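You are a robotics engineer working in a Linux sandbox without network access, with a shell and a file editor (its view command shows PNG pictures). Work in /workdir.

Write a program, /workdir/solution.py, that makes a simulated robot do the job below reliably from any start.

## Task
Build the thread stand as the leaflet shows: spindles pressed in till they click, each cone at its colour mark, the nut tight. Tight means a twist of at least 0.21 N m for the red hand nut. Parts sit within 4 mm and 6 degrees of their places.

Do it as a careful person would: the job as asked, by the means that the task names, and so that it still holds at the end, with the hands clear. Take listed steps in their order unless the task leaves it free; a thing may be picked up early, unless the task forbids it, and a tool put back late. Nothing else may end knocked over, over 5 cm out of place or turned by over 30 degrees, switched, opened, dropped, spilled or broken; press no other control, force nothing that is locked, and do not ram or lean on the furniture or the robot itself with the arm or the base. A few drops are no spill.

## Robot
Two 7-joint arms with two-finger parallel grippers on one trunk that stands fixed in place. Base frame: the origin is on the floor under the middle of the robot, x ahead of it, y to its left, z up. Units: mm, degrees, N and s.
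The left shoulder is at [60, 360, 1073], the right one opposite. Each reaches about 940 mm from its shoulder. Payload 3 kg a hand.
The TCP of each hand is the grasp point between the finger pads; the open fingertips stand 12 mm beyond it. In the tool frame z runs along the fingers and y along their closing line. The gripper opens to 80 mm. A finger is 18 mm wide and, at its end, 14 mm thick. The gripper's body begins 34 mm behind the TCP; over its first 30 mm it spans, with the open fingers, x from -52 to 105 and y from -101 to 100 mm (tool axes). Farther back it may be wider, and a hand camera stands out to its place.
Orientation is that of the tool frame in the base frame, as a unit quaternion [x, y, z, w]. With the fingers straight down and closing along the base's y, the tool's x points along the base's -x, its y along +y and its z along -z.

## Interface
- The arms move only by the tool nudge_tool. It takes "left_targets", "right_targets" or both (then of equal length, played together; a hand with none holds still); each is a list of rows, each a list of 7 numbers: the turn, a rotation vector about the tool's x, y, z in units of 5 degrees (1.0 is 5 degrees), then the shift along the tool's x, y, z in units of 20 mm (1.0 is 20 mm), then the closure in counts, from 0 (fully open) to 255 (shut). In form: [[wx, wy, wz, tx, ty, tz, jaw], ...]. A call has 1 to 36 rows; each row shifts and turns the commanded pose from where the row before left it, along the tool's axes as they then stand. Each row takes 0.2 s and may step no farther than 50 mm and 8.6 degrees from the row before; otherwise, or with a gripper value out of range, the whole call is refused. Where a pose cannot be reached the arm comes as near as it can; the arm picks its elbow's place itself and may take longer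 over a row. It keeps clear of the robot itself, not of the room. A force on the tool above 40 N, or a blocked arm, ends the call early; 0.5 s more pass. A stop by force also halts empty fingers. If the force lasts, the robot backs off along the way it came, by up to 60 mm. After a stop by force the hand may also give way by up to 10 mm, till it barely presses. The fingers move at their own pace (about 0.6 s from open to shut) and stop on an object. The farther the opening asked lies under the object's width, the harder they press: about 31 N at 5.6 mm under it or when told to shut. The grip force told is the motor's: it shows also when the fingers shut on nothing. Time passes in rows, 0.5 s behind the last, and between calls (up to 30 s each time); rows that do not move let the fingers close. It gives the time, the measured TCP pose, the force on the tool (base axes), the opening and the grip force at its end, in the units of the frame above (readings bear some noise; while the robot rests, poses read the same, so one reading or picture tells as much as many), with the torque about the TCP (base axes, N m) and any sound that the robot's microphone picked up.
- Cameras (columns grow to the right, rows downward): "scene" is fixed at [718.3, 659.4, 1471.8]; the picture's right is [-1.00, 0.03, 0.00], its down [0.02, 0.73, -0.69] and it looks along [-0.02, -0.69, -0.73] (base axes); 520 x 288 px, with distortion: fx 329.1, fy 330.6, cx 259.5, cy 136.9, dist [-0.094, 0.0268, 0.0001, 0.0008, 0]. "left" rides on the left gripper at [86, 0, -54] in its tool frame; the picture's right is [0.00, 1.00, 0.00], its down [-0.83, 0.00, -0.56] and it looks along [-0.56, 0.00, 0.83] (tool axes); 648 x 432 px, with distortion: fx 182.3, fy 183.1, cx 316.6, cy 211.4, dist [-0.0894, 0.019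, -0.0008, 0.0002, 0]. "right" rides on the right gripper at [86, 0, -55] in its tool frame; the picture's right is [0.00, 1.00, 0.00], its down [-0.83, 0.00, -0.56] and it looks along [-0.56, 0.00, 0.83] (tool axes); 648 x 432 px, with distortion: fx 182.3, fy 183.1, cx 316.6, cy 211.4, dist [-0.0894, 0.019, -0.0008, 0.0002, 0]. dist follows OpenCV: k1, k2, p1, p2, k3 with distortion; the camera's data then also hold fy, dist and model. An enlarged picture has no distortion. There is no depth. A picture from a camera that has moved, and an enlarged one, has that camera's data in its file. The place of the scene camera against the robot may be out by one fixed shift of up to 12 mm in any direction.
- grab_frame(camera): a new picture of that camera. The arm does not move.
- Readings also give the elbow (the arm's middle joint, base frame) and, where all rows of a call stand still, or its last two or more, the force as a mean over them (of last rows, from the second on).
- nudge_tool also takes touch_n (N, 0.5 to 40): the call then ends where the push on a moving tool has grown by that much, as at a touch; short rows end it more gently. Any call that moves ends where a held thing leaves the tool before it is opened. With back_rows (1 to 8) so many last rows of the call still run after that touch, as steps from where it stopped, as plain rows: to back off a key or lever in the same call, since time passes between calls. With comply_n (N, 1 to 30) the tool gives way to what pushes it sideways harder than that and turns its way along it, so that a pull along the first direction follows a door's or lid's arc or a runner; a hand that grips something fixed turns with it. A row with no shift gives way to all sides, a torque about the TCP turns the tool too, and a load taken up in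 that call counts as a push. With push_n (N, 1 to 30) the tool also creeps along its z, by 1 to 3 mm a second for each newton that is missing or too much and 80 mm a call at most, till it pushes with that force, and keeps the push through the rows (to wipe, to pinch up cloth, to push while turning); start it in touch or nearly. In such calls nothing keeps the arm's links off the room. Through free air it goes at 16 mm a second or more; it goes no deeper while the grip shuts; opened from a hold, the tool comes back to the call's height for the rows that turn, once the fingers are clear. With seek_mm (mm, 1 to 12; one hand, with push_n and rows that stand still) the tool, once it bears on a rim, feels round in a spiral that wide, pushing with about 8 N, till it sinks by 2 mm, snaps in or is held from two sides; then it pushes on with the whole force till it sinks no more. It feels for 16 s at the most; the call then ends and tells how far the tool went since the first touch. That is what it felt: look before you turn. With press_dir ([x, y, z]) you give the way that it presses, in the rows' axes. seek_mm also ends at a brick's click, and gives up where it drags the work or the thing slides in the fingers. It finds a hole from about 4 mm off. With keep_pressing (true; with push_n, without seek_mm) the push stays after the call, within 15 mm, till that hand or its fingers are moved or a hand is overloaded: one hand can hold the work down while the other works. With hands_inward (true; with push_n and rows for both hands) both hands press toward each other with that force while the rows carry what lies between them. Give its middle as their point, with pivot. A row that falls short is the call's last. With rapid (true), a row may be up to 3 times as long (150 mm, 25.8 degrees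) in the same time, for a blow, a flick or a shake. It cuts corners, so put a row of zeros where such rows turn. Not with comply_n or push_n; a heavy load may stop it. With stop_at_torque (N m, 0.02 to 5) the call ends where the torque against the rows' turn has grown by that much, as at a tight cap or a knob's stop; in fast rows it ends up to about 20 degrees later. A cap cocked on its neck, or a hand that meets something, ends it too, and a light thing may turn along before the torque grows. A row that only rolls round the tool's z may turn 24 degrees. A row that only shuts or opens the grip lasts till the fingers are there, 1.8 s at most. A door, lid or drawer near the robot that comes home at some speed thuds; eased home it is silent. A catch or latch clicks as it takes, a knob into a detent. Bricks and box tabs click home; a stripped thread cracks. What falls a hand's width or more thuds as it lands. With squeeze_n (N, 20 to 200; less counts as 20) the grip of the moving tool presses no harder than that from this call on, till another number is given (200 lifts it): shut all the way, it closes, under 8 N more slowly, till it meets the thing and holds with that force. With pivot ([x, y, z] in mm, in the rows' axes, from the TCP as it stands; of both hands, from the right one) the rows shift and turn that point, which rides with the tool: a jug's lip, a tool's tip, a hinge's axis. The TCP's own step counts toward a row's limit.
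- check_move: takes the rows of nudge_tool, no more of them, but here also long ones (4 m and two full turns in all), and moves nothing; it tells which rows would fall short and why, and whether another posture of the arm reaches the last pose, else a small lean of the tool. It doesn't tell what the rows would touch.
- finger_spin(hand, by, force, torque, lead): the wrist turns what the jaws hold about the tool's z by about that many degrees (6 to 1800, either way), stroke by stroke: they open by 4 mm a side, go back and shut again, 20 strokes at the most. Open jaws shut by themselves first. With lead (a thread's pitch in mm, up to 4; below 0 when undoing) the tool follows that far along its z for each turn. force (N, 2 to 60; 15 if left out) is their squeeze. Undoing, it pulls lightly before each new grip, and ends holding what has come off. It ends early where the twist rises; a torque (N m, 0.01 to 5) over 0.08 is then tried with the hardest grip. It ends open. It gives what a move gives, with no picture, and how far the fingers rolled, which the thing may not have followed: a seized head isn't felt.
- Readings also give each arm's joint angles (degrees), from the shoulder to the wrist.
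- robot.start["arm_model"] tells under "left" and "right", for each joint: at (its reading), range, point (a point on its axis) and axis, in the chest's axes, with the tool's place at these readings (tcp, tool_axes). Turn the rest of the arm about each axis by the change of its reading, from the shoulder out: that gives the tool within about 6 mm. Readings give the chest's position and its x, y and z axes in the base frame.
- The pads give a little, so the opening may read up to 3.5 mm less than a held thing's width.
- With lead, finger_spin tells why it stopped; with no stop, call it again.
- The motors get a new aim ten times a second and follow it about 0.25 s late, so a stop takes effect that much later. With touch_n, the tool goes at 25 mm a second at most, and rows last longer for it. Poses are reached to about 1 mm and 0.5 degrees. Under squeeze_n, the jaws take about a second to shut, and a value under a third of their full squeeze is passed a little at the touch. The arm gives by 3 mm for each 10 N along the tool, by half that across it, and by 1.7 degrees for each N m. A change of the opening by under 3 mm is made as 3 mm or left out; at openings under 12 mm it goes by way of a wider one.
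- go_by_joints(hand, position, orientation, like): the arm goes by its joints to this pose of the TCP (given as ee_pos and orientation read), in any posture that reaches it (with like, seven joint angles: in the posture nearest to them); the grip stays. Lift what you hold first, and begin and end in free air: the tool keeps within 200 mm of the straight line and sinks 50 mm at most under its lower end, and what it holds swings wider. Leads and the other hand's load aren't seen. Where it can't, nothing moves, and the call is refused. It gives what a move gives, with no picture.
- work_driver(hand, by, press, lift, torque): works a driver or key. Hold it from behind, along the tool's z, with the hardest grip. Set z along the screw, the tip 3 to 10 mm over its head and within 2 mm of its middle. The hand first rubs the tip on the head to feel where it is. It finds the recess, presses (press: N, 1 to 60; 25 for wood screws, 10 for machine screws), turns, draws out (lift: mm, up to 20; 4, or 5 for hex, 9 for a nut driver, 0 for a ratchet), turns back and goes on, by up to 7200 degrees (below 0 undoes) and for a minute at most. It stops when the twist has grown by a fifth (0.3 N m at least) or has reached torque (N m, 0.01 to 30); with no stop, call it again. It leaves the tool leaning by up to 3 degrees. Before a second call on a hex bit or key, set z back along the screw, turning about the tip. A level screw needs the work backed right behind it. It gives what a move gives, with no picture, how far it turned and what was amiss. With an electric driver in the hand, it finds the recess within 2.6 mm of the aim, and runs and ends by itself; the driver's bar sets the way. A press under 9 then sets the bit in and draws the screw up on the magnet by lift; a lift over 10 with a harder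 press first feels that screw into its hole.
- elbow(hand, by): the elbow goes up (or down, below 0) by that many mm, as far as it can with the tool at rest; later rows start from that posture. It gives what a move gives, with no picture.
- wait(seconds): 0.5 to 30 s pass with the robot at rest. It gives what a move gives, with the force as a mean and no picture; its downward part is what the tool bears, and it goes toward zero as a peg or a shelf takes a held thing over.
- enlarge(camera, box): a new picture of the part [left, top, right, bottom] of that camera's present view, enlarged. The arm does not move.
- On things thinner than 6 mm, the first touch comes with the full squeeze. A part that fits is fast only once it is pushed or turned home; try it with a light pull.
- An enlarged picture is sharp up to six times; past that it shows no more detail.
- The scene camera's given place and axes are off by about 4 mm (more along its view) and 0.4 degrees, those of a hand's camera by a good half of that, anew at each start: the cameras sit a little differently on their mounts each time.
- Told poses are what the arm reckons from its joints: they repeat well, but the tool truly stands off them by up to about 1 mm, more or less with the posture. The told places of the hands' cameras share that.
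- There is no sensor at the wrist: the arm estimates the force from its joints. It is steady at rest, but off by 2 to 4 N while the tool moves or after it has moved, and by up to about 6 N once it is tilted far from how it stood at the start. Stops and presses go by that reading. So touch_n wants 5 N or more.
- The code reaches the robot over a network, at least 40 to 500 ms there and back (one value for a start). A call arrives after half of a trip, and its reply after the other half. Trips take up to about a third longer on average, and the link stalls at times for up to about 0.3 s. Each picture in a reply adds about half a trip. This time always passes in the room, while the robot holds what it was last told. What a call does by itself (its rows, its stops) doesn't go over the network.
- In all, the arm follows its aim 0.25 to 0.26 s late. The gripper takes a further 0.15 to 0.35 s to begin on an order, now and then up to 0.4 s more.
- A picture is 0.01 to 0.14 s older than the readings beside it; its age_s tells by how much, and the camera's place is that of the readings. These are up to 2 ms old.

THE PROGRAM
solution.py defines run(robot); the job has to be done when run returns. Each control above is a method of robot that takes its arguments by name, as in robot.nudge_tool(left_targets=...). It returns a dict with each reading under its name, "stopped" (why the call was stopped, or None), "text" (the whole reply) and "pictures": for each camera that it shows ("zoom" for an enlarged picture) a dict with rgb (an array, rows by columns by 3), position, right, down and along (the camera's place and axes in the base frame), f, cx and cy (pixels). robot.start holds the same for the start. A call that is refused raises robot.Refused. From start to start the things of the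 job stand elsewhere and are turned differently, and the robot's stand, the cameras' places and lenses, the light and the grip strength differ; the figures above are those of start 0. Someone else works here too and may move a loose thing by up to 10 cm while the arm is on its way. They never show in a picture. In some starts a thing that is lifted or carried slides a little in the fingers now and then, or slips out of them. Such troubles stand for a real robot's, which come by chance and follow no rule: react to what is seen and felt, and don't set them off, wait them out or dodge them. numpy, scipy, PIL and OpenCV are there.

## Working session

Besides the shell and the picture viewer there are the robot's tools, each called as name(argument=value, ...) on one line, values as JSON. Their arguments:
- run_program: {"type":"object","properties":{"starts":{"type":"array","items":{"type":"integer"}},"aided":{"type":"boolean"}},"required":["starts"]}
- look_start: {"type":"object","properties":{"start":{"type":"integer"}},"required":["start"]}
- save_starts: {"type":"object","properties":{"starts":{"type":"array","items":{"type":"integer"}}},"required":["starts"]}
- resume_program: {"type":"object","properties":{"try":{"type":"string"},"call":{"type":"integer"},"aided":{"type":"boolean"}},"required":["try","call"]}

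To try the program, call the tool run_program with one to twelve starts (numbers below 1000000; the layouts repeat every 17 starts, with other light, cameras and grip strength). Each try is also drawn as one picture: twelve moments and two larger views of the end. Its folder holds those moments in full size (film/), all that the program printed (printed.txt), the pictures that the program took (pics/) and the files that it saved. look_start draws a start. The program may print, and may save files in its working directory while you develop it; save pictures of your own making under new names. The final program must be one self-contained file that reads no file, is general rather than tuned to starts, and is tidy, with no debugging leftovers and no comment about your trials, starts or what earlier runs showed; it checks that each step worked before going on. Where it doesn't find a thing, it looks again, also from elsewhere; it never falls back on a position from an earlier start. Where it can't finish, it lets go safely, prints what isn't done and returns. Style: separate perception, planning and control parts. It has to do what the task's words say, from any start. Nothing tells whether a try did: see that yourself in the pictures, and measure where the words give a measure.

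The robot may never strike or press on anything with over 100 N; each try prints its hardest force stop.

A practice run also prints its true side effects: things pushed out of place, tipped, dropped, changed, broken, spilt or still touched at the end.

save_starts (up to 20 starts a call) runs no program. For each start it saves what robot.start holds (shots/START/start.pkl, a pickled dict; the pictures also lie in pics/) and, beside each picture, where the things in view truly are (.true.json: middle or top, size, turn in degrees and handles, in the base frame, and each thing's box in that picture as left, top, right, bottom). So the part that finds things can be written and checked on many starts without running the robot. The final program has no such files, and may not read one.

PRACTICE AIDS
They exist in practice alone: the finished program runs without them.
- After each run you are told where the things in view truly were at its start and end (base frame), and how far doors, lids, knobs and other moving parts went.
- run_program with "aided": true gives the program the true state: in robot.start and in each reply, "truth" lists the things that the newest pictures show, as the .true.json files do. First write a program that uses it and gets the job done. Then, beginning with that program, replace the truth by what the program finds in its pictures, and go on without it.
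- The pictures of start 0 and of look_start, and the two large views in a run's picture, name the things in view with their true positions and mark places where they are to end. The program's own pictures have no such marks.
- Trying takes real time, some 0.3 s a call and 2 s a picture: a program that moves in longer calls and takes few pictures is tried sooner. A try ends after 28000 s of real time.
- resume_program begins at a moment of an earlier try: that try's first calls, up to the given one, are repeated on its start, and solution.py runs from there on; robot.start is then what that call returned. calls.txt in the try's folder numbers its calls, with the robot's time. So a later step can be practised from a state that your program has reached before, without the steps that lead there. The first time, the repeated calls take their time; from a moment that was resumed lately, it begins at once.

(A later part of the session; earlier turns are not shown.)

```bash
cd /workdir && cat src/d_arm.py src/e_job.py dev/tail.py
```

```text
# ================================================================== control
class Trouble(Exception):
    """A step did not work; another try may."""


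class Arm:
    """Moves one hand. It keeps the pose wanted last, the pose commanded and the pose measured."""

    def __init__(self, robot, side):
        self.robot, self.side, self.outward = robot, side, 1 if side == "left" else -1
        self.opening, self.hold = 80.0, None
        self.read(robot.start, 180.0 * self.outward)
        self.relax()
        self.linkage = Linkage(robot.start, side, self.pose)
        self.camera = Camera(robot, side)

    def read(self, reply, near_yaw):
        self.rotation = Rotation.from_quat(reply[f"{self.side}_orientation"])
        x, y, z = self.rotation.as_matrix().T
        self.pose = np.r_[reply[f"{self.side}_ee_pos"], near_yaw + wrap(bearing(y) + 90 - near_yaw),
                          np.degrees(np.arctan2(x[2], -z[2]))]
        self.force = np.array(reply[f"{self.side}_wrist_force"])
        self.twist = reply[f"{self.side}_torque"][2]
        self.gap, self.text = reply[f"{self.side}_finger_gap"], reply["text"]

    def relax(self):
        self.wanted, self.commanded = self.pose, (self.pose[:3], self.rotation)

    def rows(self, path):
        rows, (place, rotation) = [], self.commanded
        for pose, turned_to in zip(path, attitude(path)):
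            step = np.r_[(rotation.inv() * turned_to).as_rotvec(degrees=True) / 5,
                         rotation.inv().apply(pose[:3] - place) / 20]
            rows.append([*step.round(6).tolist(), 255 * (1 - self.opening / 80)])
            place, rotation = pose[:3], turned_to
        return {f"{self.side}_targets": rows}

    def follow(self, *stops, pace=35.0, turn_pace=7.0, rest=1, **guards):
        """Goes through the stops, pace mm a row. Returns whether it got through unstopped."""
        path = waypoints(self.wanted, [*stops], pace, turn_pace)
        path = np.vstack([path, *[path[-1]] * rest])
        for part in np.array_split(path, (len(path) + 35) // 36):
            reply = self.robot.nudge_tool(**self.rows(part), **guards)
            self.read(reply, part[len(part) // 2, 3])
            if reply["stopped"]:
                self.relax()
                return False
            self.wanted, self.commanded = part[-1], (part[-1, :3], attitude(part[-1]))
        return True

    def move(self, *stops, **options):
        """Goes through free air; what it misses the end by is made good in the next move."""
        if not self.follow(*stops, **options):
            raise Trouble("the hand was stopped on its way")
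        if np.abs(self.pose - self.wanted).max() > 25:
            raise Trouble("the hand fell short of its place")
        self.commanded = (self.pose[:3], self.rotation)

    def settle(self, pose, point=np.zeros(3), slack=0.35):
        """Goes to a pose until a point of the tool frame is over where that pose puts it."""
        place = pose[:3] + attitude(pose).apply(point)
        for _ in range(4):
            self.move(pose, pace=10.0)
            if apart(self.locate(point), place) < slack:
                break
            pose = np.r_[place - self.rotation.apply(point), pose[3:]]
            self.commanded = (self.pose[:3], attitude(pose))

    def lower(self, height, touch=6.0, pace=2.5):
        """Goes straight down to a TCP height. Returns False where it meets something before."""
        self.wanted = np.r_[self.commanded[0], self.wanted[3:]]
        bottom, before = np.r_[self.wanted[:2], height, self.wanted[3:]], np.inf
        while not self.follow(bottom, pace=pace, touch_n=touch):
            if before - self.pose[2] < 1.5 or self.pose[2] < height + 1:
                return False
            before = self.pose[2]
        return True

    def rise(self, by, pace=10.0):
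        self.wanted = np.r_[self.commanded[0], self.wanted[3:]]
        self.move(shifted(self.wanted, by * UP), pace=pace)

    def grip(self, opening):
        self.opening = opening
        row = [0.0] * 6 + [255 * (1 - opening / 80)]
        self.read(self.robot.nudge_tool(**{f"{self.side}_targets": [row]}), self.pose[3])

    def can_follow(self, stops):
        path = waypoints(self.wanted, stops, 400.0, 60.0)
        path = path[np.r_[True, np.abs(np.diff(path, axis=0)).max(1) > 1e-6]]
        return "fall short" not in self.robot.check_move(**self.rows(path))["text"]

    def locate(self, point):
        return self.pose[:3] + self.rotation.apply(point)

    def in_tool(self, points):
        return self.rotation.inv().apply(points - self.pose[:3])

    def wide(self):
        return self.camera.wide(self.pose[:3])

    def close_up(self, thing):
        points = turned(OUTLINES[thing.kind][:, :3], thing.yaw) + thing.place
        return self.camera.close_up(self.pose[:3], self.in_tool(points))

    def sight(self, thing, reach=6.0, rise=0.0):
        """The thing as a close-up shows it near where it is expected, or None."""
        return recognise(self.close_up(thing), thing, reach, rise)


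@dataclass
class Hold:
    """A part in the fingers: its foot in the tool frame and the lean at which it is upright."""
    thing: Thing
    foot: np.ndarray
    lean: float
    turn: float

    def pose(self, place, yaw):
        pose = np.r_[place, yaw, self.lean]
        return shifted(pose, -attitude(pose).apply(self.foot))

    def footprint(self):
        """Points over the part's underside, in the tool frame."""
        _, _, length, width, radius, _ = SHAPES[self.thing.kind][0]
        spans = [np.linspace(-half, half, int(half / 7) + 2) for half in (length + radius, width + radius)]
        points = turned(list(itertools.product(*spans, [0.0])), self.turn)
        return self.foot + attitude((0, 0, 0, 0, self.lean)).inv().apply(points)


LOOKOUTS = ((620, 230), (760, 330), (620, 30), (560, 400))
PROBES = ((0, 0), (0, 0), (1.3, 0), (-1.3, 0), (0, 1.3), (0, -1.3), (2.6, 0), (-2.6, 0))


class Builder:
    """Does the steps of the leaflet, checking each and trying again where one fails."""

    def __init__(self, robot):
        self.robot, self.scene = robot, Scene()
        self.arms = {side: Arm(robot, side) for side in ("left", "right")}
        self.linkages = {side: arm.linkage for side, arm in self.arms.items()}

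    # -------------------------------------------------------------- getting about
    def travel(self, arm, pose):
        cargo = arm.hold.footprint() if arm.hold else None
        width = HANDLING[arm.hold.thing.kind].width if arm.hold else arm.opening
        route = plan_route(self.scene, arm.linkage, arm.pose, pose, width, cargo)
        arm.move(*route, pace=25.0 if arm.hold else 40.0, turn_pace=6.0 if arm.hold else 7.5)

    def park(self, arm):
        pose = np.array([480.0, 440.0 * arm.outward, 1060.0, 0.0, 20.0])
        if np.abs(arm.wanted - pose).max() > 1:
            self.travel(arm, pose)

    def use(self, side):
        """The arm of this side, once the other is out of its way."""
        self.park(self.arms["right" if side == "left" else "left"])
        return self.arms[side]

    def above(self, arm, place, height):
        """A pose with the camera straight over a place and the TCP at a height."""
        yaw = arm.linkage.azimuth(place)
        return np.r_[place[:2] - 38 * heading(yaw)[:2], height, yaw, 35.0]

    # -------------------------------------------------------------- looking
    def survey(self, arm, area=WORK_AREA):
        view = arm.wide()
        self.scene.notice(find_parts(view, area, self.scene.fitted), view, area)
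        return view

    def get_ready(self):
        """Turns the hands, calibrates their cameras and finds the base and the parts."""
        views = []
        for arm in self.arms.values():
            arm.move(np.array([580.0, 260.0 * arm.outward, 1040.0, 90.0 * arm.outward, 0.0]),
                     np.array([620.0, 230.0 * arm.outward, 1020.0, 0.0, 30.0]), rest=2)
        for arm in self.arms.values():
            arm.camera.calibrate_on_fingers(80.0)
            arm.camera.wood = table_tone(arm.wide())
            views.append(self.survey(arm))
        self.scene.base, self.scene.marks = next(filter(None, map(find_base, views)))
        self.find_rack()
        for side in self.arms:
            self.calibrate(self.use(side))

    def find_rack(self):
        scene, arm = self.scene, self.arms["right"]
        middle = np.median([spindle.place for spindle in scene.parts("spindle")], axis=0)
        arm.move(self.above(arm, middle, 1030.0), rest=2)
        view = self.survey(arm, around(middle, 150))
        scene.rack, mast, spindles = find_rack(view, scene.parts("spindle"))
        scene.loose = [thing for thing in scene.loose if thing.kind != "spindle"] + [mast, *spindles]

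    def calibrate(self, arm):
        socket = self.scene.goal("mast", 0.0).guide
        sightings = []
        for height in (TABLE + 260.0, TABLE + 90.0):
            self.travel(arm, self.above(arm, socket.place, height))
            sightings.append((arm.sight(socket), arm.pose[2]))
        (far, top), (near, bottom) = sightings
        if far and near:
            arm.camera.calibrate_on_parallax(arm.rotation, top - bottom, far.place - near.place)
            self.scene.base.place = self.scene.base.place + near.place - socket.place

    # -------------------------------------------------------------- taking and putting
    def pick(self, arm, transfer):
        thing, grip, yaw = transfer.thing, transfer.grip, transfer.pick[3]
        handling = HANDLING[thing.kind]
        arm.grip(handling.opening)
        hover = transfer.pick.copy()
        hover[2] = thing.place[2] + HEIGHT[thing.kind] + FINGERTIP_DROP + 14
        hover[2] = safe_height(self.scene, arm.linkage, hover[None], arm.opening, without=thing)
        self.travel(arm, hover)
        self.survey(arm, around(thing.place, 170))
        seen = thing in self.scene.loose and arm.sight(thing)
        if not seen:
            self.scene.loose = [other for other in self.scene.loose if other is not thing]
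            raise Trouble(f"the {thing.name} is no longer where it was")
        if handling.faces:
            yaw += wrap(seen.yaw - yaw, 90)
        thing.place, thing.yaw = seen.place, seen.yaw
        pose = grip.pose(thing.place, yaw)
        arm.settle(np.r_[pose[:2], hover[2], pose[3:]], slack=0.6)
        arm.lower(pose[2], touch=8.0, pace=5.0)
        if arm.pose[2] > pose[2] + 2.5:
            arm.rise(hover[2] - arm.pose[2])
            raise Trouble(f"the hand met something on its way down to the {thing.name}")
        foot = arm.in_tool(thing.place) * (1, 0, 1)
        lean = arm.pose[4]
        arm.grip(0.0)
        if abs(arm.gap - handling.width) > 4.5:
            arm.grip(handling.opening)
            arm.rise(hover[2] - arm.pose[2])
            raise Trouble(f"the fingers did not close on the {thing.name}")
        arm.hold = Hold(thing, foot, lean, thing.yaw - yaw)
        self.scene.loose.remove(thing)
        arm.rise(45.0 if thing.place[2] > TABLE + 1 else 10.0, pace=6.0)

    def check_hold(self, arm):
        """Measures anew where the part sits in the fingers."""
        hold = arm.hold
        if abs(arm.gap - HANDLING[hold.thing.kind].width) > 6:
            raise Trouble(f"the {hold.thing.name} has left the fingers")
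        seen = arm.sight(Thing(hold.thing.kind, arm.locate(hold.foot), arm.pose[3] + hold.turn),
                         rise=9.0)
        if seen:
            hold.foot = arm.in_tool(seen.place)

    def put(self, arm, transfer):
        goal, hold, yaw = transfer.goal, arm.hold, transfer.release[3]
        part, kind = goal.thing, goal.thing.kind
        lowest = transfer.release[2] - transfer.grip.above

        def pose(height, offset=(0.0, 0.0)):
            return hold.pose(np.r_[part.place[:2] + turned((*offset, 0), yaw)[:2], height], yaw)

        if goal.guide:
            aside = (0, 30) if kind == "bar" else (-SHAPES[kind][0][4] - 22, 0)
            self.travel(arm, pose(goal.mouth + 14, aside))
            seen = arm.sight(goal.guide)
            if not seen:
                raise Trouble(f"the place for the {kind} is not where it was")
            part.place = np.r_[seen.place[:2], part.place[2]]
            arm.move(pose(goal.mouth + 12))
        else:
            self.travel(arm, pose(goal.mouth + 12))
        for offset in PROBES:
            if offset == (0, 0):
                self.check_hold(arm)
            arm.settle(pose(goal.mouth + 5, offset), hold.foot)
            arm.lower(pose(lowest - (3 if lowest < part.place[2] + 0.5 else 0))[2])
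            if arm.locate(hold.foot)[2] < lowest + 3:
                break
            arm.rise(goal.mouth + 5 - arm.locate(hold.foot)[2])
        else:
            raise Trouble(f"the {kind} does not go in")
        part.colour = hold.thing.colour

    def let_go(self, arm, part):
        arm.hold = None
        arm.grip(HANDLING[part.kind].opening)
        top = part.place[2] + HEIGHT[part.kind]
        arm.rise(max(top + FINGERTIP_DROP + 14 - arm.pose[2], 10.0))

    def press_home(self, arm):
        """Pushes the held spindle down, a little harder each time, until it clicks."""
        start = arm.pose
        pose, clicked = np.r_[arm.commanded[0], arm.wanted[3:]], False
        while not clicked and arm.force[2] < 32 and pose[2] > start[2] - 40:
            pose = shifted(pose, np.r_[0.6 * (start - arm.pose)[:2], -3.0])
            arm.follow(pose, pace=1.5)
            clicked = "snap" in arm.text or "click" in arm.text
        arm.follow(np.r_[start[:2], arm.pose[2], arm.wanted[3:]], pace=4.0)
        return clicked

    def fit(self, kind, station=0.0, colour=""):
        for _ in range(6):
            goal = self.scene.goal(kind, station)
            transfer = plan_next(self.scene, self.linkages, self.scene.parts(kind, colour), goal)
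            arm, part = self.use(transfer.grip.side), transfer.goal.thing
            try:
                self.pick(arm, transfer)
            except Trouble as trouble:
                print(trouble)
                continue
            self.put(arm, transfer)
            if transfer.goal is goal and kind == "spindle":
                self.press_home(arm)
                part.place[2] = TABLE + SPINDLE_HOME
            if kind == "nut":
                self.arm, self.part = arm, part
                return
            self.let_go(arm, part)
            arm.sight(part, rise=9.0)
            if transfer.goal is goal:
                self.scene.fitted.append(part)
                return
            self.scene.loose.append(part)

    def steps(self):
        cones = sorted(self.scene.marks.items(), key=lambda mark: mark[1])
        return [*((kind, station) for kind in ("spindle", "plate", "holder") for station in STATIONS),
                *(("cone", station, colour) for colour, station in cones),
                ("mast",), ("bar",), ("nut",)]


def run(robot):
    builder = Builder(robot)
    builder.get_ready()
    for step in builder.steps():
        builder.fit(*step)


# ======== DEV HARNESS
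import pickle,time,traceback,os,sys
np.set_printoptions(precision=1,suppress=True,linewidth=200)
LOG=open('log.txt','w'); VIEWS=[]; STATE={'calls':0,'truth':None,'time':0}
def log(*a): print(*a,file=LOG,flush=True)
_print=print
def print(*a,**k):
    if 'file' in k: _print(*a,**k)
    else: _print('!!',*a,file=LOG,flush=True); _print(*a)
class Spy:
    def __init__(s,r): s.r=r; s.start=r.start; s.Refused=r.Refused
    def __getattr__(s,n):
        f=getattr(s.r,n)
        def g(**k):
            o=f(**k); STATE['calls']+=1; STATE['time']=o.get('time',STATE['time'])
            if o.get('truth'): STATE['truth']=o['truth']
            return o
        return g
def _wrap(cls,name,after=None,before=None):
    f=getattr(cls,name)
    def g(s,*a,**k):
        if before: before(s,*a,**k)
        r=f(s,*a,**k)
        if after: after(s,r,*a,**k)
        return r
    setattr(cls,name,g)
def _extra(t): return [l[:110] for l in t.split('\n') if not (l.startswith(('left','right','chest','time')) and ': ' in l and (l.split(': ')[1][:1] in '[-0123456789'))]
_wrap(Arm,'follow',lambda s,r,*a,**k: log('   ',STATE['calls'],s.side[0],a[-1],'e',s.pose-a[-1],'F',s.force,'T',s.twist,'g',s.gap,'touch' if 'touch_n' in k else '',_extra(s.text) or ''))
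_wrap(Arm,'grip',lambda s,r,o: log('   ',STATE['calls'],s.side[0],'grip',o,s.gap,s.pose,'F',s.force,_extra(s.text) or ''))
def _tr(th):
    T=[t for t in STATE['truth'] or [] if (th.colour or {'boss':'base','socket':'base','stud':'mast'}.get(th.kind,th.kind)) in t['name'] and apart(t['centre'],th.place)<(30 if th.kind not in('boss',) else 140)]
    return [(t['centre'][:2],t['foot_top_z'],t['yaw'],t['tilt']) for t in T]
_fo=fit_outline
def fit_outline(*a,**k):
    r=_fo(*a,**k); STATE['q']=r[2]; return r
_rec=recognise
def recognise(view,thing,reach,rise=0.0):
    r=_rec(view,thing,reach,rise); VIEWS[-1]['thing']=dict(thing.__dict__); VIEWS[-1]['rise']=rise
    log('  see',len(VIEWS)-1,thing.name,thing.place,'d',r.place-thing.place if r else None,'yaw %.1f'%r.yaw if r else '','q %.2f'%STATE['q'],_tr(thing)); return r
def _keep(s,v,picture,tcp):
    p=dict(picture); p['rgb']=cv2.imencode('.png',p['rgb'])[1]
    VIEWS.append(dict(pic=p,origin=v.origin,axes=v.axes,wood=s.wood,tcp=tcp,truth=STATE['truth'],side=s.side,call=STATE['calls']))
_wrap(Camera,'view',_keep)
_wrap(Camera,'calibrate_on_parallax',lambda s,r,t,c,d: log('  parallax',d,c,s.place))
_wrap(Builder,'pick',before=lambda s,arm,t: log('PICK',t.thing.name,t.thing.place,t.grip,t.pick,'->',t.release))
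_wrap(Builder,'survey',lambda s,r,*a,**k: log('  survey',len(VIEWS)-1,' '.join('%s%d'%(k[0],sum(t.kind==k for t in s.scene.loose)) for k in COUNT)))
def _save(b,i):
    d=dict(step=i,scene=b.scene,arms={k:({n:v for n,v in a.__dict__.items() if n not in('robot','camera')},{n:v for n,v in a.camera.__dict__.items() if n!='robot'}) for k,a in b.arms.items()})
    pickle.dump(_plain(d),open('state_%02d.pkl'%i,'wb')); log('STEP',i,'calls',STATE['calls'],'time',STATE['time'])
def _plain(o):
    if isinstance(o,(Thing,Scene,Linkage,View,Hold)): return ('@',type(o).__name__,_plain(o.__dict__))
    if isinstance(o,dict): return {k:_plain(v) for k,v in o.items()}
    if type(o) in(list,tuple): return type(o)(_plain(v) for v in o)
    return o
def _rich(o):
    if type(o) is tuple and len(o)==3 and isinstance(o[0],str) and o[0]=='@':
        r=object.__new__(globals()[o[1]]); r.__dict__.update(_rich(o[2])); return r
    if isinstance(o,dict): return {k:_rich(v) for k,v in o.items()}
    if type(o) in(list,tuple): return type(o)(_rich(v) for v in o)
    return o
def _load(robot,blob):
    d=_rich(pickle.loads(blob)); b=object.__new__(Builder); b.robot=robot; b.scene=d['scene']; b.arms={}
    for k,(a,c) in d['arms'].items():
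        arm=object.__new__(Arm); arm.__dict__.update(a); arm.robot=robot; arm.camera=object.__new__(Camera); arm.camera.__dict__.update(c); arm.camera.robot=robot; b.arms[k]=arm
    b.linkages={k:a.linkage for k,a in b.arms.items()}
    return b,d['step']
def run(robot):
    robot=Spy(robot); t0=time.time()
    try:
        if RESUME: b,first=_load(robot,open(RESUME,'rb').read())
        else: b=Builder(robot); b.get_ready(); first=0
        for i,step in enumerate(b.steps()):
            if i<first or (ONLY and i not in ONLY): continue
            _save(b,i); log('====',step); b.fit(*step)
        if 'extra' in globals(): extra(b)
    except Exception:
        log(traceback.format_exc()); _print(traceback.format_exc()[-300:])
    finally:
        pickle.dump(VIEWS,open('views.pkl','wb')); log('END',STATE['calls'],STATE['time'],'real',round(time.time()-t0))
```

```bash
cd /workdir && ls runs/012_start0 && sed -n 1,60p runs/012_start0/log.txt | cut -c1-220 && echo ... && tail -75 runs/012_start0/log.txt | cut -c1-240
```

```text
calls.txt
film
film.png
log.txt
pics
printed.txt
solution.py
state_00.pkl
state_01.pkl
state_02.pkl
state_03.pkl
state_04.pkl
state_05.pkl
state_06.pkl
state_07.pkl
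state_08.pkl
state_09.pkl
state_10.pkl
state_11.pkl
state_12.pkl
state_13.pkl
state_14.pkl
state_15.pkl
state_16.pkl
views.pkl
    1 l [ 620.  230. 1020.    0.   30.] e [ 0.2  0.5 -0.1  0.   0. ] F [-1.9 -0.3  0.4] T 0.21 g 80.1  
    2 r [ 620. -230. 1020.    0.   30.] e [ 0.4  0.2 -0.3 -0.2  0.3] F [-2.4 -1.  -0.4] T 0.28 g 80.1  
  survey 1 p1 h4 s0 c4 n1 b1 m0
  survey 3 p4 h4 s4 c4 n1 b1 m0
    9 r [ 784.4 -347.3 1030.     1.    35. ] e [ 0.   0.  -0.8 -0.  -0.3] F [-1.1  0.6 -1. ] T -0.08 g 80.1  
  survey 4 p4 h4 s4 c4 n1 b1 m0
    11 r [ 480. -440. 1060.    0.   20.] e [ 1.  -0.6 -0.4  0.3  0. ] F [ 0.   0.5 -0.7] T 0.1 g 80.1  
    12 l [ 777.7   30.  1000.   -24.7   35. ] e [-0.3 -0.2  0.   0.1 -0.2] F [-2.7  1.   0.8] T 0.04 g 80.1  
  see 5 socket [812.3  14.1 740. ] d [-0.9  0.5  0. ] yaw 0.2 q 0.69 [([803.0, 13.0], [740.0, 784.0], -90.0, 0)]
    14 l [777.7  30.  830.  -24.7  35. ] e [ 0.8 -0.6  0.3 -0.3  0.4] F [ 0.3 -0.9  0.7] T 0.0 g 80.1  
  see 6 socket [812.3  14.1 740. ] d [-1.2 -0.6  0. ] yaw 0.2 q 0.66 [([803.0, 13.0], [740.0, 784.0], -90.0, 0)]
  parallax [0.2 1.  0. ] 169.70000000000005 [ 88.3   0.4 -56.1]
    16 l [ 480.  440. 1060.    0.   20.] e [-0.4 -0.7 -0.3  0.3 -0.2] F [-2.   1.6  0.9] T -0.08 g 80.1  
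    17 r [ 777.1   -3.4 1000.    26.4   35. ] e [ 0.9 -1.   1.6 -0.2  0. ] F [-0.5 -0.5 -0.6] T 0.1 g 80.1  
  see 7 socket [811.1  13.6 740. ] d [-0.7 -0.5  0. ] yaw 0.2 q 0.70 [([803.0, 13.0], [740.0, 784.0], -90.0, 0)]
    19 r [777.1  -3.4 830.   26.4  35. ] e [-0.6  1.  -0.4 -0.2  0. ] F [-0.3  0.1 -2. ] T -0.01 g 80.1  
  see 8 socket [811.1  13.6 740. ] d [-0.4 -0.1  0. ] yaw 0.2 q 0.64 [([803.0, 13.0], [740.0, 784.0], -90.0, 0)]
  parallax [-0.3 -0.3  0. ] 172.0 [ 85.4   2.8 -54.8]
STEP 0 calls 20 time 50.9
==== ('spindle', 124.0)
PICK spindle [ 814.3 -414.5  745. ] Grip(side='right', lean=40, behind=0, above=88) [ 814.3 -414.5  833.   -60.    40. ] -> [810.2 137.4 851.   35.2  40. ]
    21 r grip 24 23.6 [776.5  -2.4 829.8  26.7  35.2] F [-1.7 -1.2 -1.9] 
    22 r [ 814.3 -414.5  873.7  -60.    40. ] e [ 2.4 -0.   0.   0.3 -0.2] F [-1.3  0.3  1. ] T 0.31 g 23.6  
  survey 9 p4 h4 s4 c4 n1 b1 m1
  see 10 spindle [ 815.2 -415.7  745. ] d [-0.7  0.5  0. ] yaw 0.0 q 0.66 []
    25 r [ 814.5 -415.2  873.7  -60.    40. ] e [ 0.1  0.1  0.  -0.1  0.1] F [ 0.   0.4 -0.1] T 0.12 g 23.6  
    26 r [ 814.6 -415.1  833.   -60.    40. ] e [ 0.   0.1  0.1 -0.1  0.1] F [ 0.3 -0.2  1.1] T 0.31 g 23.6 touch 
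    27 r grip 0.0 9.4 [ 814.6 -414.9  833.2  -60.1   40.1] F [ 0.4 -0.2  1.3] 
    28 r [ 814.6 -415.1  878.   -60.    40. ] e [-0.2  0.1 -0.1 -0.1  0.1] F [-0.2 -0.4 -2.7] T 0.02 g 9.4  
    29 r [788.1 121.8 872.1  35.2  40.1] e [-0.7 -0.3 -0.5 -0.1 -0.1] F [-0.6  0.6 -0.6] T 0.03 g 9.4  
  see 11 boss [810.2 137.4 740. ] d [0.2 0.3 0. ] yaw 0.2 q 0.61 [([803.0, 13.0], [740.0, 784.0], -90.0, 0)]
    31 r [810.3 137.7 870.1  35.2  40.1] e [-0.2  0.  -0.1  0.  -0.1] F [-2.6  0.1 -2.1] T -0.23 g 9.4  
  see 12 spindle [810.1 137.5 781.9] d [-0.   0.2  0. ] yaw 95.3 q 0.75 []
    33 r [810.4 137.5 863.1  35.2  40.1] e [-0.2  0.2  0.6  0.  -0.1] F [-1.  -0.2 -2. ] T 0.08 g 9.4  
    34 r [810.2 137.7 848.1  35.2  40.1] e [ 0.2  0.2  4.9  0.  -0.1] F [-2.  -0.2 -1. ] T 0.08 g 9.4 touch ['stopped in row 7 (right hand): the force on the tool changed by as much as was asked; the commanded pose now l
    35 r [810.2 137.7 848.1  35.2  40.1] e [ 0.2 -0.4  2.7  0.   0.1] F [-1.8 -1.4  2.7] T 0.06 g 9.4 touch 
    36 r [810.2 137.7 845.1  35.2  40.1] e [ 0.4 -0.4  4.8  0.1  0.1] F [-3.2 -2.2  5.3] T 0.09 g 9.4  
    37 r [810.1 137.7 842.1  35.2  40.1] e [ 0.6 -0.2  7.2  0.1  0.1] F [-3.4 -2.2  7.9] T 0.17 g 9.4  
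    38 r [809.9 137.6 839.1  35.2  40.1] e [0.7 0.  9.4 0.1 0.4] F [-3.  -2.3 10.3] T 0.14 g 9.4  
    39 r [809.8 137.4 836.1  35.2  40.1] e [1.  0.1 8.1 0.1 0.4] F [-1.3 -0.7  9. ] T 0.01 g 9.4  ['heard: snap']
    40 r [810.4 137.3 844.2  35.2  40.1] e [0.6 0.1 0.1 0.1 0.3] F [-0.3  0.2 -1.8] T 0.04 g 9.4  
    41 r grip 24 24.3 [810.9 137.5 845.4  35.2  40.4] F [-1.7  0.3 -1.7] 
    42 r [810.4 137.3 883.5  35.2  40.1] e [ 0.  -0.4  0.9 -0.   0.2] F [ 0.2  0.7 -2.4] T 0.02 g 24.3  
  see 13 spindle [810.4 137.7 756. ] d [ 0.6 -0.3  0. ] yaw 0.2 q 0.72 []
STEP 1 calls 43 time 94.4
==== ('spindle', 52.0)
PICK spindle [ 821.4 -370.9  745. ] Grip(side='right', lean=30, behind=0, above=88) [ 821.4 -370.9  833.    -5.    30. ] -> [810.5  65.4 851.   30.2  30. ]
    44 r grip 24 24.3 [810.4 136.9 884.3  35.2  40.4] F [ 0.3  0.7 -2.5] 
    45 r [ 821.4 -370.9  873.7   -5.    30. ] e [ 0.1  0.6  1.6  0.2 -0.1] F [-1.  -1.1 -1.3] T 0.26 g 24.3  
  survey 14 p4 h4 s3 c4 n1 b1 m1
  see 15 spindle [ 821.4 -370.9  745. ] d [-1.   0.6  0. ] yaw 0.0 q 0.65 []
    48 r [ 820.4 -370.3  873.7   -5.    30. ] e [ 0.3 -0.1  0.6  0.1  0.1] F [ 0.4 -0.5 -0.3] T 0.23 g 24.3  
    49 r [ 820.7 -370.4  833.    -5.    30. ] e [ 0.3 -0.1 -0.9 -0.4 -0.1] F [-1.  -1.  -0.3] T 0.08 g 24.3 touch 
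    50 r grip 0.0 9.4 [ 821.  -370.5  832.2   -5.4   29.9] F [-1.1 -1.  -0.2] 
    51 r [ 820.7 -370.4  878.    -5.    30. ] e [ 0.1 -0.7 -0.8 -0.4 -0.1] F [-1.  -0.8 -2.7] T -0.08 g 9.4  
    52 r [787.7  52.1 871.1  30.2  29.9] e [-1.1 -0.1 -1.8 -0.  -0.1] F [-1.1 -0.1 -1.7] T 0.01 g 9.4  
  see 16 boss [810.5  65.4 740. ] d [-0.1 -0.1  0. ] yaw 0.2 q 0.63 [([803.0, 13.0], [740.0, 784.0], -90.0, 0)]
    54 r [810.9  65.6 869.1  30.2  29.9] e [-0.5 -0.1 -0.3 -0.1  0.2] F [-2.  -0.3 -0.6] T -0.03 g 9.4  
  see 17 spindle [810.2  65.4 781.7] d [-0.1 -0.1  0. ] yaw 35.2 q 0.58 []
    56 r [811.   65.8 862.1  30.2  29.9] e [ 0.3  0.7  0.  -0.1  0.2] F [-0.8 -0.6 -1.4] T 0.02 g 9.4  
...
==== ('mast',)
    360 l [ 480.  440. 1060.    0.   20.] e [-0.7 -1.8  0.3  0.2 -0.1] F [ 0.7 -0.9  2.3] T 0.04 g 56.4  
PICK mast [ 839.1 -236.   745. ] Grip(side='right', lean=30, behind=0, above=180) [ 839.1 -236.   925.    -7.9   30. ] -> [810.7  13.4 932.    0.2  30. ]
    361 r grip 32 32.0 [ 480.8 -440.3 1060.6    0.    19.8] F [-1.4 -1.  -0.7] 
    362 r [ 839.1 -236.   986.7   -7.9   30. ] e [-0.7  0.2 -0.8  0.  -0. ] F [-0.5 -0.2 -0.6] T 0.03 g 32.0  
  survey 90 p0 h0 s1 c0 n1 b1 m1
  see 91 mast [ 839.1 -236.   745. ] d [-0.  -0.8  0. ] yaw -7.8 q 0.61 [([839.0, -237.0], [745.0, 958.0], -98.0, 0)]
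    365 r [ 839.  -236.8  986.7   -7.8   30. ] e [ 0.2  0.2  0.3 -0.1 -0. ] F [-1.   1.  -0.6] T -0.19 g 32.0  
    366 r [ 839.2 -236.6  925.    -7.8   30. ] e [-0.3  0.3  0.3 -0.1 -0. ] F [-1.5 -0.5  0.7] T 0.1 g 32.0 touch 
    367 r grip 0.0 15.8 [ 838.9 -236.3  925.4   -7.8   30. ] F [-1.5 -0.6  1. ] 
    368 r [ 839.2 -236.6  970.    -7.8   30. ] e [-0.6  0.   0.6 -0.1 -0. ] F [-0.7  0.3 -2.1] T 0.15 g 15.8  
    369 r [788.5  13.3 978.3   0.2  30. ] e [-0.9  0.1 -0.3  0.3 -0.2] F [-0.4 -0.8 -1.3] T 0.15 g 15.8  
  see 92 socket [810.7  13.4 740. ] d [-0.2  0.3  0. ] yaw 0.2 q 0.66 [([803.0, 13.0], [740.0, 784.0], -90.0, 0)]
    371 r [810.4  13.7 976.3   0.2  30. ] e [ 0.3  0.1  0.3 -0.1  0.4] F [-1.8 -0.7 -2. ] T -0.02 g 15.8  
  see 93 mast [812.2  12.6 796.3] d [-2.7  1.3  0. ] yaw -0.4 q 0.51 [([811.0, 13.0], [796.0, 1009.0], -90.0, 1)]
    373 r [813.   12.4 969.3   0.2  30. ] e [-0.5  0.1 -0.4 -0.2 -0.1] F [ 0.5  0.2 -1.6] T 0.04 g 15.8  
    374 r [813.2  11.7 969.3   0.2  30. ] e [ 0.3 -0.6  0.5 -0.2 -0.1] F [-0.7  0.  -3.4] T 0.08 g 15.8  
    375 r [813.2  11.7 969.3   0.2  30. ] e [-0.6  0.6  0.1 -0.1 -0.1] F [-1.  -0.7 -1.6] T 0.0 g 15.8  
    376 r [813.2  11.8 969.3   0.2  30. ] e [ 0.6  0.1 -0.2 -0.1 -0.1] F [-1.5  0.1 -2.5] T 0.0 g 15.8  
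    377 r [813.8  11.9 929.3   0.2  30. ] e [ 0.2  0.3 35.2 -0.1 -0.1] F [-0.9 -0.4  0.2] T -0.03 g 15.8 touch ['stopped in row 5 (right hand): the force on the tool changed by as much as was asked; the commanded pose now l']
    378 r [813.8  11.9 929.3   0.2  30. ] e [ 0.1  0.4 35.2 -0.2 -0.1] F [-0.8 -0.6  0.2] T -0.04 g 15.8 touch ['stopped in row 3 (right hand): the force on the tool changed by as much as was asked; the commanded pose now l']
    379 r [813.9  12.3 969.3   0.1  29.9] e [ 0.  -0.5 -0.8  0.1 -0. ] F [-0.5 -0.1 -2.6] T -0.05 g 15.8  
  see 94 mast [811.2  11.9 788.2] d [2.8 0.  0. ] yaw 0.4 q 0.51 [([814.0, 11.0], [788.0, 1001.0], -90.0, 0)]
    381 r [810.2  12.4 969.3   0.2  30. ] e [-0.3 -0.3  0.1  0.4 -0.1] F [ 0.7  0.4 -2.9] T -0.05 g 15.8  
    382 r [810.5  11.8 969.3   0.2  30. ] e [ 0.4  0.4 -0.2  0.4 -0.1] F [ 0.  -0.6 -1.4] T 0.03 g 15.8  
    383 r [810.5  11.8 969.3   0.2  30. ] e [-0.2 -0.6  0.3  0.4 -0.1] F [-0.7 -0.4 -2.2] T 0.15 g 15.8  
    384 r [810.5  11.8 969.3   0.2  30. ] e [-0.2  0.5  0.4  0.4 -0.1] F [-0.4 -0.3 -1.4] T 0.05 g 15.8  
    385 r [810.3  12.3 929.3   0.2  30. ] e [ 0.5  0.2  7.1  0.4 -0.1] F [-1.3  0.  -0.4] T 0.11 g 15.8 touch ['stopped in row 17 (right hand): the force on the tool changed by as much as was asked; the commanded pose now ']
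    386 r [810.3  12.3 929.3   0.2  30. ] e [-0.1  0.4  7.2 -0.1  0.2] F [-1.4 -0.5 -0.1] T 0.03 g 15.8 touch ['stopped in row 4 (right hand): the force on the tool changed by as much as was asked; the commanded pose now l']
    387 r [810.2  12.7 969.3   0.2  30.1] e [ 0.1 -0.2 -0.5  0.   0. ] F [-0.6 -0.1 -2.2] T -0.03 g 15.8  
    388 r [811.5  12.4 969.3   0.2  30. ] e [-0.2 -0.1  0.3 -0.1  0.2] F [-3.  -1.  -2.1] T 0.03 g 15.8  
    389 r [811.   11.8 969.3   0.2  30. ] e [ 0.4 -0.1  0.  -0.1  0.2] F [-1.6 -0.1 -1.6] T 0.03 g 15.8  
    390 r [811.   11.8 969.3   0.2  30. ] e [-0.5 -0.  -0.1 -0.1  0.2] F [-1.6  0.  -2.9] T 0.09 g 15.8  
    391 r [811.   11.8 969.3   0.2  30. ] e [ 0.3 -0.1 -0.7 -0.1  0.2] F [-2.   0.  -2.3] T -0.1 g 15.8  
    392 r [811.3  11.7 929.3   0.2  30. ] e [ 0.3  0.1 35.1  0.   0.2] F [-1.2 -0.9 -0.6] T 0.18 g 15.8 touch ['stopped in row 5 (right hand): the force on the tool changed by as much as was asked; the commanded pose now l']
    393 r [811.3  11.7 929.3   0.2  30. ] e [ 0.5 -0.3 35.2 -0.   0. ] F [-0.5 -0.4  0.1] T 0.12 g 15.8 touch ['stopped in row 3 (right hand): the force on the tool changed by as much as was asked; the commanded pose now l']
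    394 r [811.8  11.4 969.3   0.2  30. ] e [-0.9  0.3 -0.4  0.  -0.1] F [-1.5  0.6 -2.2] T -0.03 g 15.8  
    395 r [808.9  12.4 969.3   0.2  30. ] e [ 0.2  0.5  0.5 -0.  -0.1] F [-1.3 -0.6 -2.1] T 0.14 g 15.8  
    396 r [809.1  12.9 929.3   0.2  30. ] e [ 0.   0.  35.1 -0.  -0.1] F [-1.8 -0.8 -0.9] T 0.11 g 15.8 touch ['stopped in row 5 (right hand): the force on the tool changed by as much as was asked; the commanded pose now l']
    397 r [809.1  12.9 929.3   0.2  30. ] e [-0.1 -1.  35.3 -0.1 -0.1] F [-1.5 -0.1 -0.8] T 0.06 g 15.8 touch ['stopped in row 3 (right hand): the force on the tool changed by as much as was asked; the commanded pose now l']
    398 r [809.   11.9 969.3   0.2  29.9] e [ 0.2  0.5 -0.8  0.  -0. ] F [-1.4  0.3 -2.9] T -0.01 g 15.8  
    399 r [810.2  13.7 969.3   0.2  30. ] e [-0.   0.4  0.  -0.  -0.1] F [-0.5 -1.1 -2. ] T -0.08 g 15.8  
    400 r [810.2  14.1 929.3   0.2  30. ] e [-0.1 -0.1  7.1  0.4  0.2] F [-0.6  0.1 -0.8] T 0.04 g 15.8 touch ['stopped in row 17 (right hand): the force on the tool changed by as much as was asked; the commanded pose now ']
    401 r [810.2  14.1 929.3   0.2  30. ] e [-0.1 -0.6  7.1  0.   0.2] F [-0.8  0.  -0.1] T 0.08 g 15.8 touch ['stopped in row 3 (right hand): the force on the tool changed by as much as was asked; the commanded pose now l']
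    402 r [810.1  13.5 969.3   0.3  30.1] e [-0.2  0.4 -0.4  0.   0. ] F [-1.8 -0.1 -2.2] T 0.04 g 15.8  
    403 r [810.3  11.1 969.3   0.2  30. ] e [-0.3 -0.2  0.4  0.   0.2] F [-0.6 -0.3 -2. ] T 0.02 g 15.8  
    404 r [810.   10.9 929.3   0.2  30. ] e [ 0.4  0.6 35.   0.  -0.4] F [-0.2 -0.5 -1. ] T 0.17 g 15.8 touch ['stopped in row 5 (right hand): the force on the tool changed by as much as was asked; the commanded pose now l']
    405 r [810.   10.9 929.3   0.2  30. ] e [ 0.1  0.5 35.1  0.  -0.4] F [-0.8 -0.4 -0.6] T 0.12 g 15.8 touch ['stopped in row 4 (right hand): the force on the tool changed by as much as was asked; the commanded pose now l']
    406 r [810.1  11.4 969.3   0.3  29.5] e [ 0.2 -0.6 -0.5  0.   0. ] F [-0.6 -0.9 -3.1] T -0.15 g 15.8  
    407 r [812.8  12.4 969.3   0.2  30. ] e [0.4 0.1 0.2 0.  0.2] F [-0.8 -1.2 -2.5] T 0.15 g 15.8  
    408 r [812.3  12.3 969.3   0.2  30. ] e [-0.2  0.4  0.2  0.   0.2] F [ 0.  -2.  -3.1] T 0.26 g 15.8  
    409 r [812.3  12.3 969.3   0.2  30. ] e [-0.1 -0.5  0.   0.   0.2] F [-0.6 -0.6 -2.7] T 0.04 g 15.8  
    410 r [812.3  12.3 969.3   0.2  30. ] e [ 0.1  0.3 -0.6  0.   0.2] F [-1.  -0.7 -3. ] T 0.08 g 15.8  
    411 r [812.4  12.6 929.3   0.2  30. ] e [-0.4  0.5  7.3 -0.1  0.2] F [-0.4  0.4 -1.2] T 0.03 g 15.6 touch ['stopped in row 15 (right hand): the force on the tool changed by as much as was asked; the commanded pose now ']
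    412 r [812.4  12.6 929.3   0.2  30. ] e [0.1 0.  7.1 0.  0. ] F [-1.2  0.7 -0.8] T -0.02 g 15.6 touch ['stopped in row 3 (right hand): the force on the tool changed by as much as was asked; the commanded pose now l']
    413 r [812.5  12.6 969.3   0.3  30. ] e [ 0.1 -0.4 -0.4 -0.1  0.3] F [-1.9 -0.5 -2.8] T -0.04 g 15.6  
    414 r [807.6  12.4 969.3   0.2  30. ] e [ 0.3 -0.2  0.4 -0.1 -0.3] F [-0.4  0.5 -1.9] T -0.12 g 15.6  
    415 r [808.6  12.9 969.3   0.2  30. ] e [-0.5  0.7 -0.2 -0.1 -0.3] F [-0.5 -0.9 -1.3] T 0.1 g 15.6  
    416 r [808.6  12.9 969.3   0.2  30. ] e [ 0.6 -0.5 -0.6 -0.1 -0.3] F [-1.6 -1.  -2.1] T 0.08 g 15.8  
    417 r [808.6  12.9 969.3   0.2  30. ] e [-0.3  0.4  0.3 -0.1 -0.3] F [-0.7 -0.9 -2.8] T 0.04 g 15.8  
    418 r [808.3  13.3 929.3   0.2  30. ] e [-0.2  0.1 35.  -0.  -0.3] F [-1.3 -0.4 -0.3] T 0.09 g 15.8 touch ['stopped in row 4 (right hand): the force on the tool changed by as much as was asked; the commanded pose now l']
    419 r [808.3  13.3 929.3   0.2  30. ] e [-0.3  0.3 35.  -0.1 -0.3] F [-1.5 -0.4 -0.1] T 0.07 g 15.8 touch ['stopped in row 4 (right hand): the force on the tool changed by as much as was asked; the commanded pose now l']
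    420 r [808.   13.6 969.3   0.2  29.7] e [ 0.3 -0.3  0.   0.   0. ] F [-1.1 -1.1 -3.8] T 0.14 g 15.8  
Traceback (most recent call last):
  File "solution.py", line 1202, in run
    _save(b,i); log('====',step); b.fit(*step)
                                  ~~~~~^^^^^^^
  File "solution.py", line 1101, in fit
    self.put(arm, transfer)
    ~~~~~~~~^^^^^^^^^^^^^^^
  File "solution.py", line 1071, in put
    raise Trouble(f"the {kind} does not go in")
<run_path>.Trouble: the mast does not go in

END 420 829.1 real 683
```

```bash
cd /workdir && cat dev/vw.py dev/t_plan.py; ls runs; cat shots/0/pics/*scene.true.json | head -c 3000
```

```text
import glob,pickle,time,sys,os
exec(''.join(open(f'/workdir/src/{n}.py').read() for n in ('a_head','b_see')))
np.set_printoptions(precision=2,suppress=True,linewidth=220)
def load(run): return pickle.load(open(glob.glob(f'/workdir/runs/{run}_*/views.pkl')[0],'rb'))
def mk(e):
    p=dict(e['pic']); p['rgb']=cv2.imdecode(p['rgb'],1); v=View(p,e['origin'],e['axes'],e['wood']); v.rgb=p['rgb']; v.e=e
    if 'thing' in e: v.thing=Thing(**{k:x for k,x in e['thing'].items() if k in Thing.__dataclass_fields__})
    return v
def draw(v,outline=None,place=None,yaw=0,label=''):
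    im=v.rgb[:,:,::-1].copy()
    if outline is not None:
        for u,w in v.project(turned(outline[:,:3],yaw)+place): cv2.circle(im,(int(u*8),int(w*8)),8,(0,0,255),-1,cv2.LINE_AA,3)
    cv2.putText(im,label,(3,16),0,0.6,(0,255,255),1); return im
def sheet(ims,cols,W=432):
    ims=[cv2.resize(i,(W,W*2//3),interpolation=cv2.INTER_AREA) for i in ims]
    while len(ims)%cols: ims.append(0*ims[0])
    cv2.imwrite('/workdir/tmp/m.png',np.vstack([np.hstack(ims[i:i+cols]) for i in range(0,len(ims),cols)]))
if __name__=='__main__' and len(sys.argv)>3:
    E=load(sys.argv[1]); ims=[]
    for i in sys.argv[3:]:
        v=mk(E[int(i)])
        if os.environ.get('O') and hasattr(v,'thing'):
            t=v.thing; p,y,q=fit_outline(v,OUTLINES[t.kind],t.place,t.yaw,6,3 if t.kind in('bar','mast') else 0); ims.append(draw(v,OUTLINES[t.kind],p,y,'%s q%.2f'%(i,q)))
        else: ims.append(draw(v,label=i))
    sheet(ims,int(sys.argv[2]),int(os.environ.get('W',432)))
import pickle,time,json,glob,sys
exec(''.join(open(f'src/{n}.py').read() for n in ('a_head','b_see','c_plan')))
np.set_printoptions(precision=1,suppress=True,linewidth=220)
def layout(n):
    s=pickle.load(open(f'shots/{n}/start.pkl','rb')); T={}
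    for f in glob.glob(f'shots/{n}/pics/*.true.json'):
        for t in json.load(open(f))['things']: T[t['name'],tuple(t['centre'])]=t
    sc=Scene()
    for t in T.values():
        k=[k for k in ('base','plate','holder','bar','mast','cone') if k in t['name']]
        if not k: continue
        k=k[0]; th=Thing(k,np.array([*t['centre'][:2],745. if k=='mast' else 740.]),t['yaw']+90,t['name'].split()[0] if k=='cone' else '')
        if k=='base': sc.base=th
        else: sc.loose.append(th)
        if k=='mast':
            sc.rack=Thing('rack',th.point(0,-90,-5),th.yaw)
            sc.loose+=[Thing('spindle',th.point(0,-45*i)) for i in (1,2,3,4)]
    L={side:Linkage(s,side,np.r_[s[side+'_ee_pos'],y,0]) for side,y in (('left',180),('right',-180))}
    return sc,L
if __name__=='__main__':
  for n in map(int,sys.argv[1:]):
    sc,L=layout(n); t0=time.time(); out=[]
    steps=[(k,s,'') for k in('spindle','plate','holder') for s in STATIONS]+[('cone',s,c) for s,c in zip(STATIONS[::-1],COLOURS[::-1])]+[('mast',0,''),('bar',0,'')]
    for k,s,c in steps:
        g=sc.goal(k,s); txt=k[0]+':'
        for _ in range(3):
            tr=plan_next(sc,L,sc.parts(k,c),g)
            if not tr: txt+='FAIL(%d)'%len(sc.parts(k,c)); break
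            sc.loose.remove(tr.thing); tr.goal.thing.colour=c
            d=tr.release[2]-tr.grip.above-tr.goal.thing.place[2]
            txt+='%s%d/%d,%d'%(tr.grip.side[0].upper(),tr.grip.lean,tr.pick[3],tr.release[3])+('^%d'%d if d>0.5 else '')+('b%d'%tr.grip.behind if k=='bar' else '')
            if tr.goal is g:
                if k=='spindle': g.thing.place[2]=756
                sc.fitted.append(g.thing); break
            txt+='>>'; sc.loose.append(tr.goal.thing)
        out.append(txt)
    print(n,' '.join(out),'%.0fs'%(time.time()-t0))
002_start1
003_start0
004_start0
005_start0
006_start0
006_start1
006_start10
006_start11
006_start2
006_start3
006_start4
006_start5
006_start6
006_start7
006_start8
006_start9
007_start3
008_start0
008_start10
008_start12
008_start14
008_start16
008_start4
008_start7
009_start0
010_start0
011_start4
012_start0
{"time_s": 0.0, "things": [{"name": "stand base", "centre": [803.0, 13.0, 762.0], "size": [320.0, 110.0, 44.0], "yaw": -90.0, "tilt": 0, "foot_top_z": [740.0, 784.0], "box": [202, 108, 244, 195]}, {"name": "black cone plate", "centre": [626.0, -218.0, 745.0], "size": [56.0, 56.0, 10.0], "yaw": -85.0, "tilt": 0, "foot_top_z": [740.0, 750.0]}, {"name": "cone holder", "centre": [660.0, 133.0, 757.0], "size": [33.0, 31.0, 34.0], "yaw": -86.0, "tilt": 0, "foot_top_z": [740.0, 774.0], "box": [271, 169, 283, 185]}, {"name": "red thread cone", "centre": [603.0, 299.0, 794.0], "size": [54.0, 54.0, 108.0], "yaw": -64.0, "tilt": 0, "foot_top_z": [740.0, 848.0], "box": [294, 208, 318, 246]}, {"name": "black cone plate", "centre": [636.0, -297.0, 745.0], "size": [56.0, 56.0, 10.0], "yaw": -88.0, "tilt": 0, "foot_top_z": [740.0, 750.0]}, {"name": "cone holder", "centre": [709.0, 57.0, 757.0], "size": [33.0, 31.0, 34.0], "yaw": -94.0,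 "tilt": 0, "foot_top_z": [740.0, 774.0], "box": [252, 148, 263, 163]}, {"name": "white thread cone", "centre": [817.0, 243.0, 794.0], "size": [54.0, 54.0, 108.0], "yaw": -86.0, "tilt": 0, "foot_top_z": [740.0, 848.0], "box": [204, 190, 227, 226]}, {"name": "black cone plate", "centre": [732.0, -222.0, 745.0], "size": [56.0, 56.0, 10.0], "yaw": -82.0, "tilt": 0, "foot_top_z": [740.0, 750.0], "box": [241, 89, 257, 101]}, {"name": "cone holder", "centre": [663.0, -51.0, 757.0], "size": [33.0, 31.0, 34.0], "yaw": -113.0, "tilt": 0, "foot_top_z": [740.0, 774.0], "box": [267, 121, 277, 135]}, {"name": "blue thread cone", "centre": [832.0, 333.0, 794.0], "size": [54.0, 54.0, 108.0], "yaw": -119.0, "tilt": 0, "foot_top_z": [740.0, 848.0], "box": [192, 226, 219, 263]}, {"name": "black cone plate", "centre": [720.0, -304.0, 745.0], "size": [56.0, 56.0, 10.0], "yaw": -96.0, "tilt": 0, "foot_top_z": [740.0, 750.0], "box": [244, 75, 260, 86]}, {"name": "cone holder", "centre": [681.0, -120.0, 757.0], "size": [33.0, 31.0, 34.0], "yaw": -111.0, "tilt": 0, "foot_top_z": [740.0, 774.0], "box": [260, 106, 270, 120]}, {"name": "yellow thread cone", "centre": [684.0, 206.0, 794.0], "size": [54.0, 54.0, 108.0], "yaw": -89.0, "tilt": 0, "foot_top_z": [740.0, 848.0], "box": [259, 175, 279, 211]}, {"name": "square mast", "centre": [839.0, -237.0, 851.0], "size": [16.0, 16.0, 213.0], "yaw": -98.0, "tilt": 0, "foot_top_z": [745.0, 958.0], "box": [208, 38, 220, 91]}, {"name": "thread guide bar", "centre": [599.0, -5.0, 746.0], "size": [280.0, 22.0, 12.0], "yaw": -97.0, "tilt": 0, "foot_top_z": [740.0, 752.0], "box": [289, 108, 298, 180]}, {"name": "spindle", "centre": [833.0, -281.0, 795.0], "size": [10.0, 10.0, 100.0], "yaw": -98.0, "tilt": 0, "foot_top_z": [745.0, 845.0], "box": [216, 61, 221,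 82]}]}
```

View /workdir/runs/012_start0/film.png

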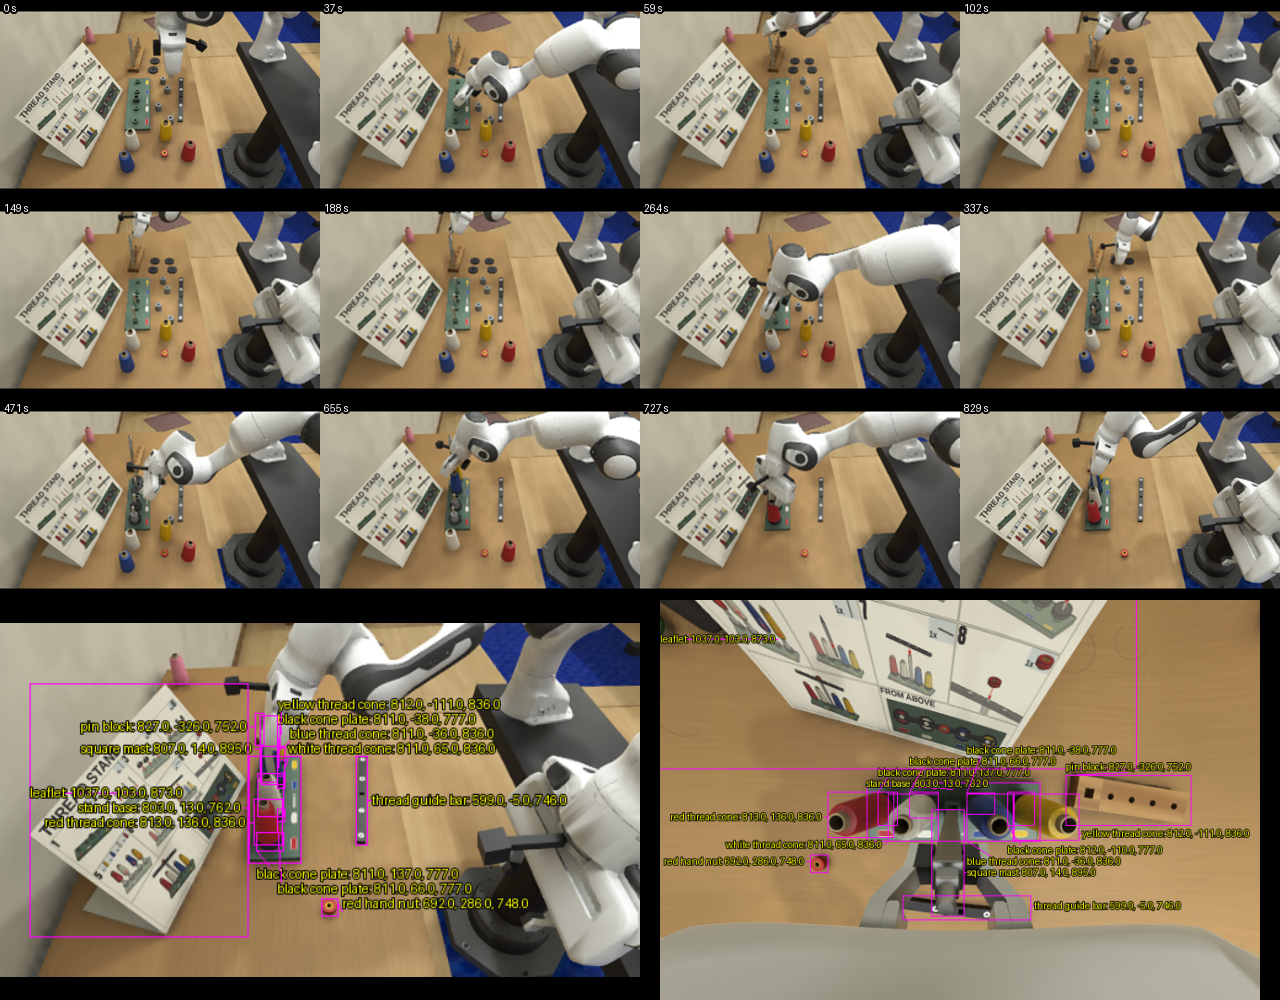

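```bash
cd /workdir && O=1 W=648 python3 dev/vw.py 012 2 91 92 93 94
```

```text
(no output)
```

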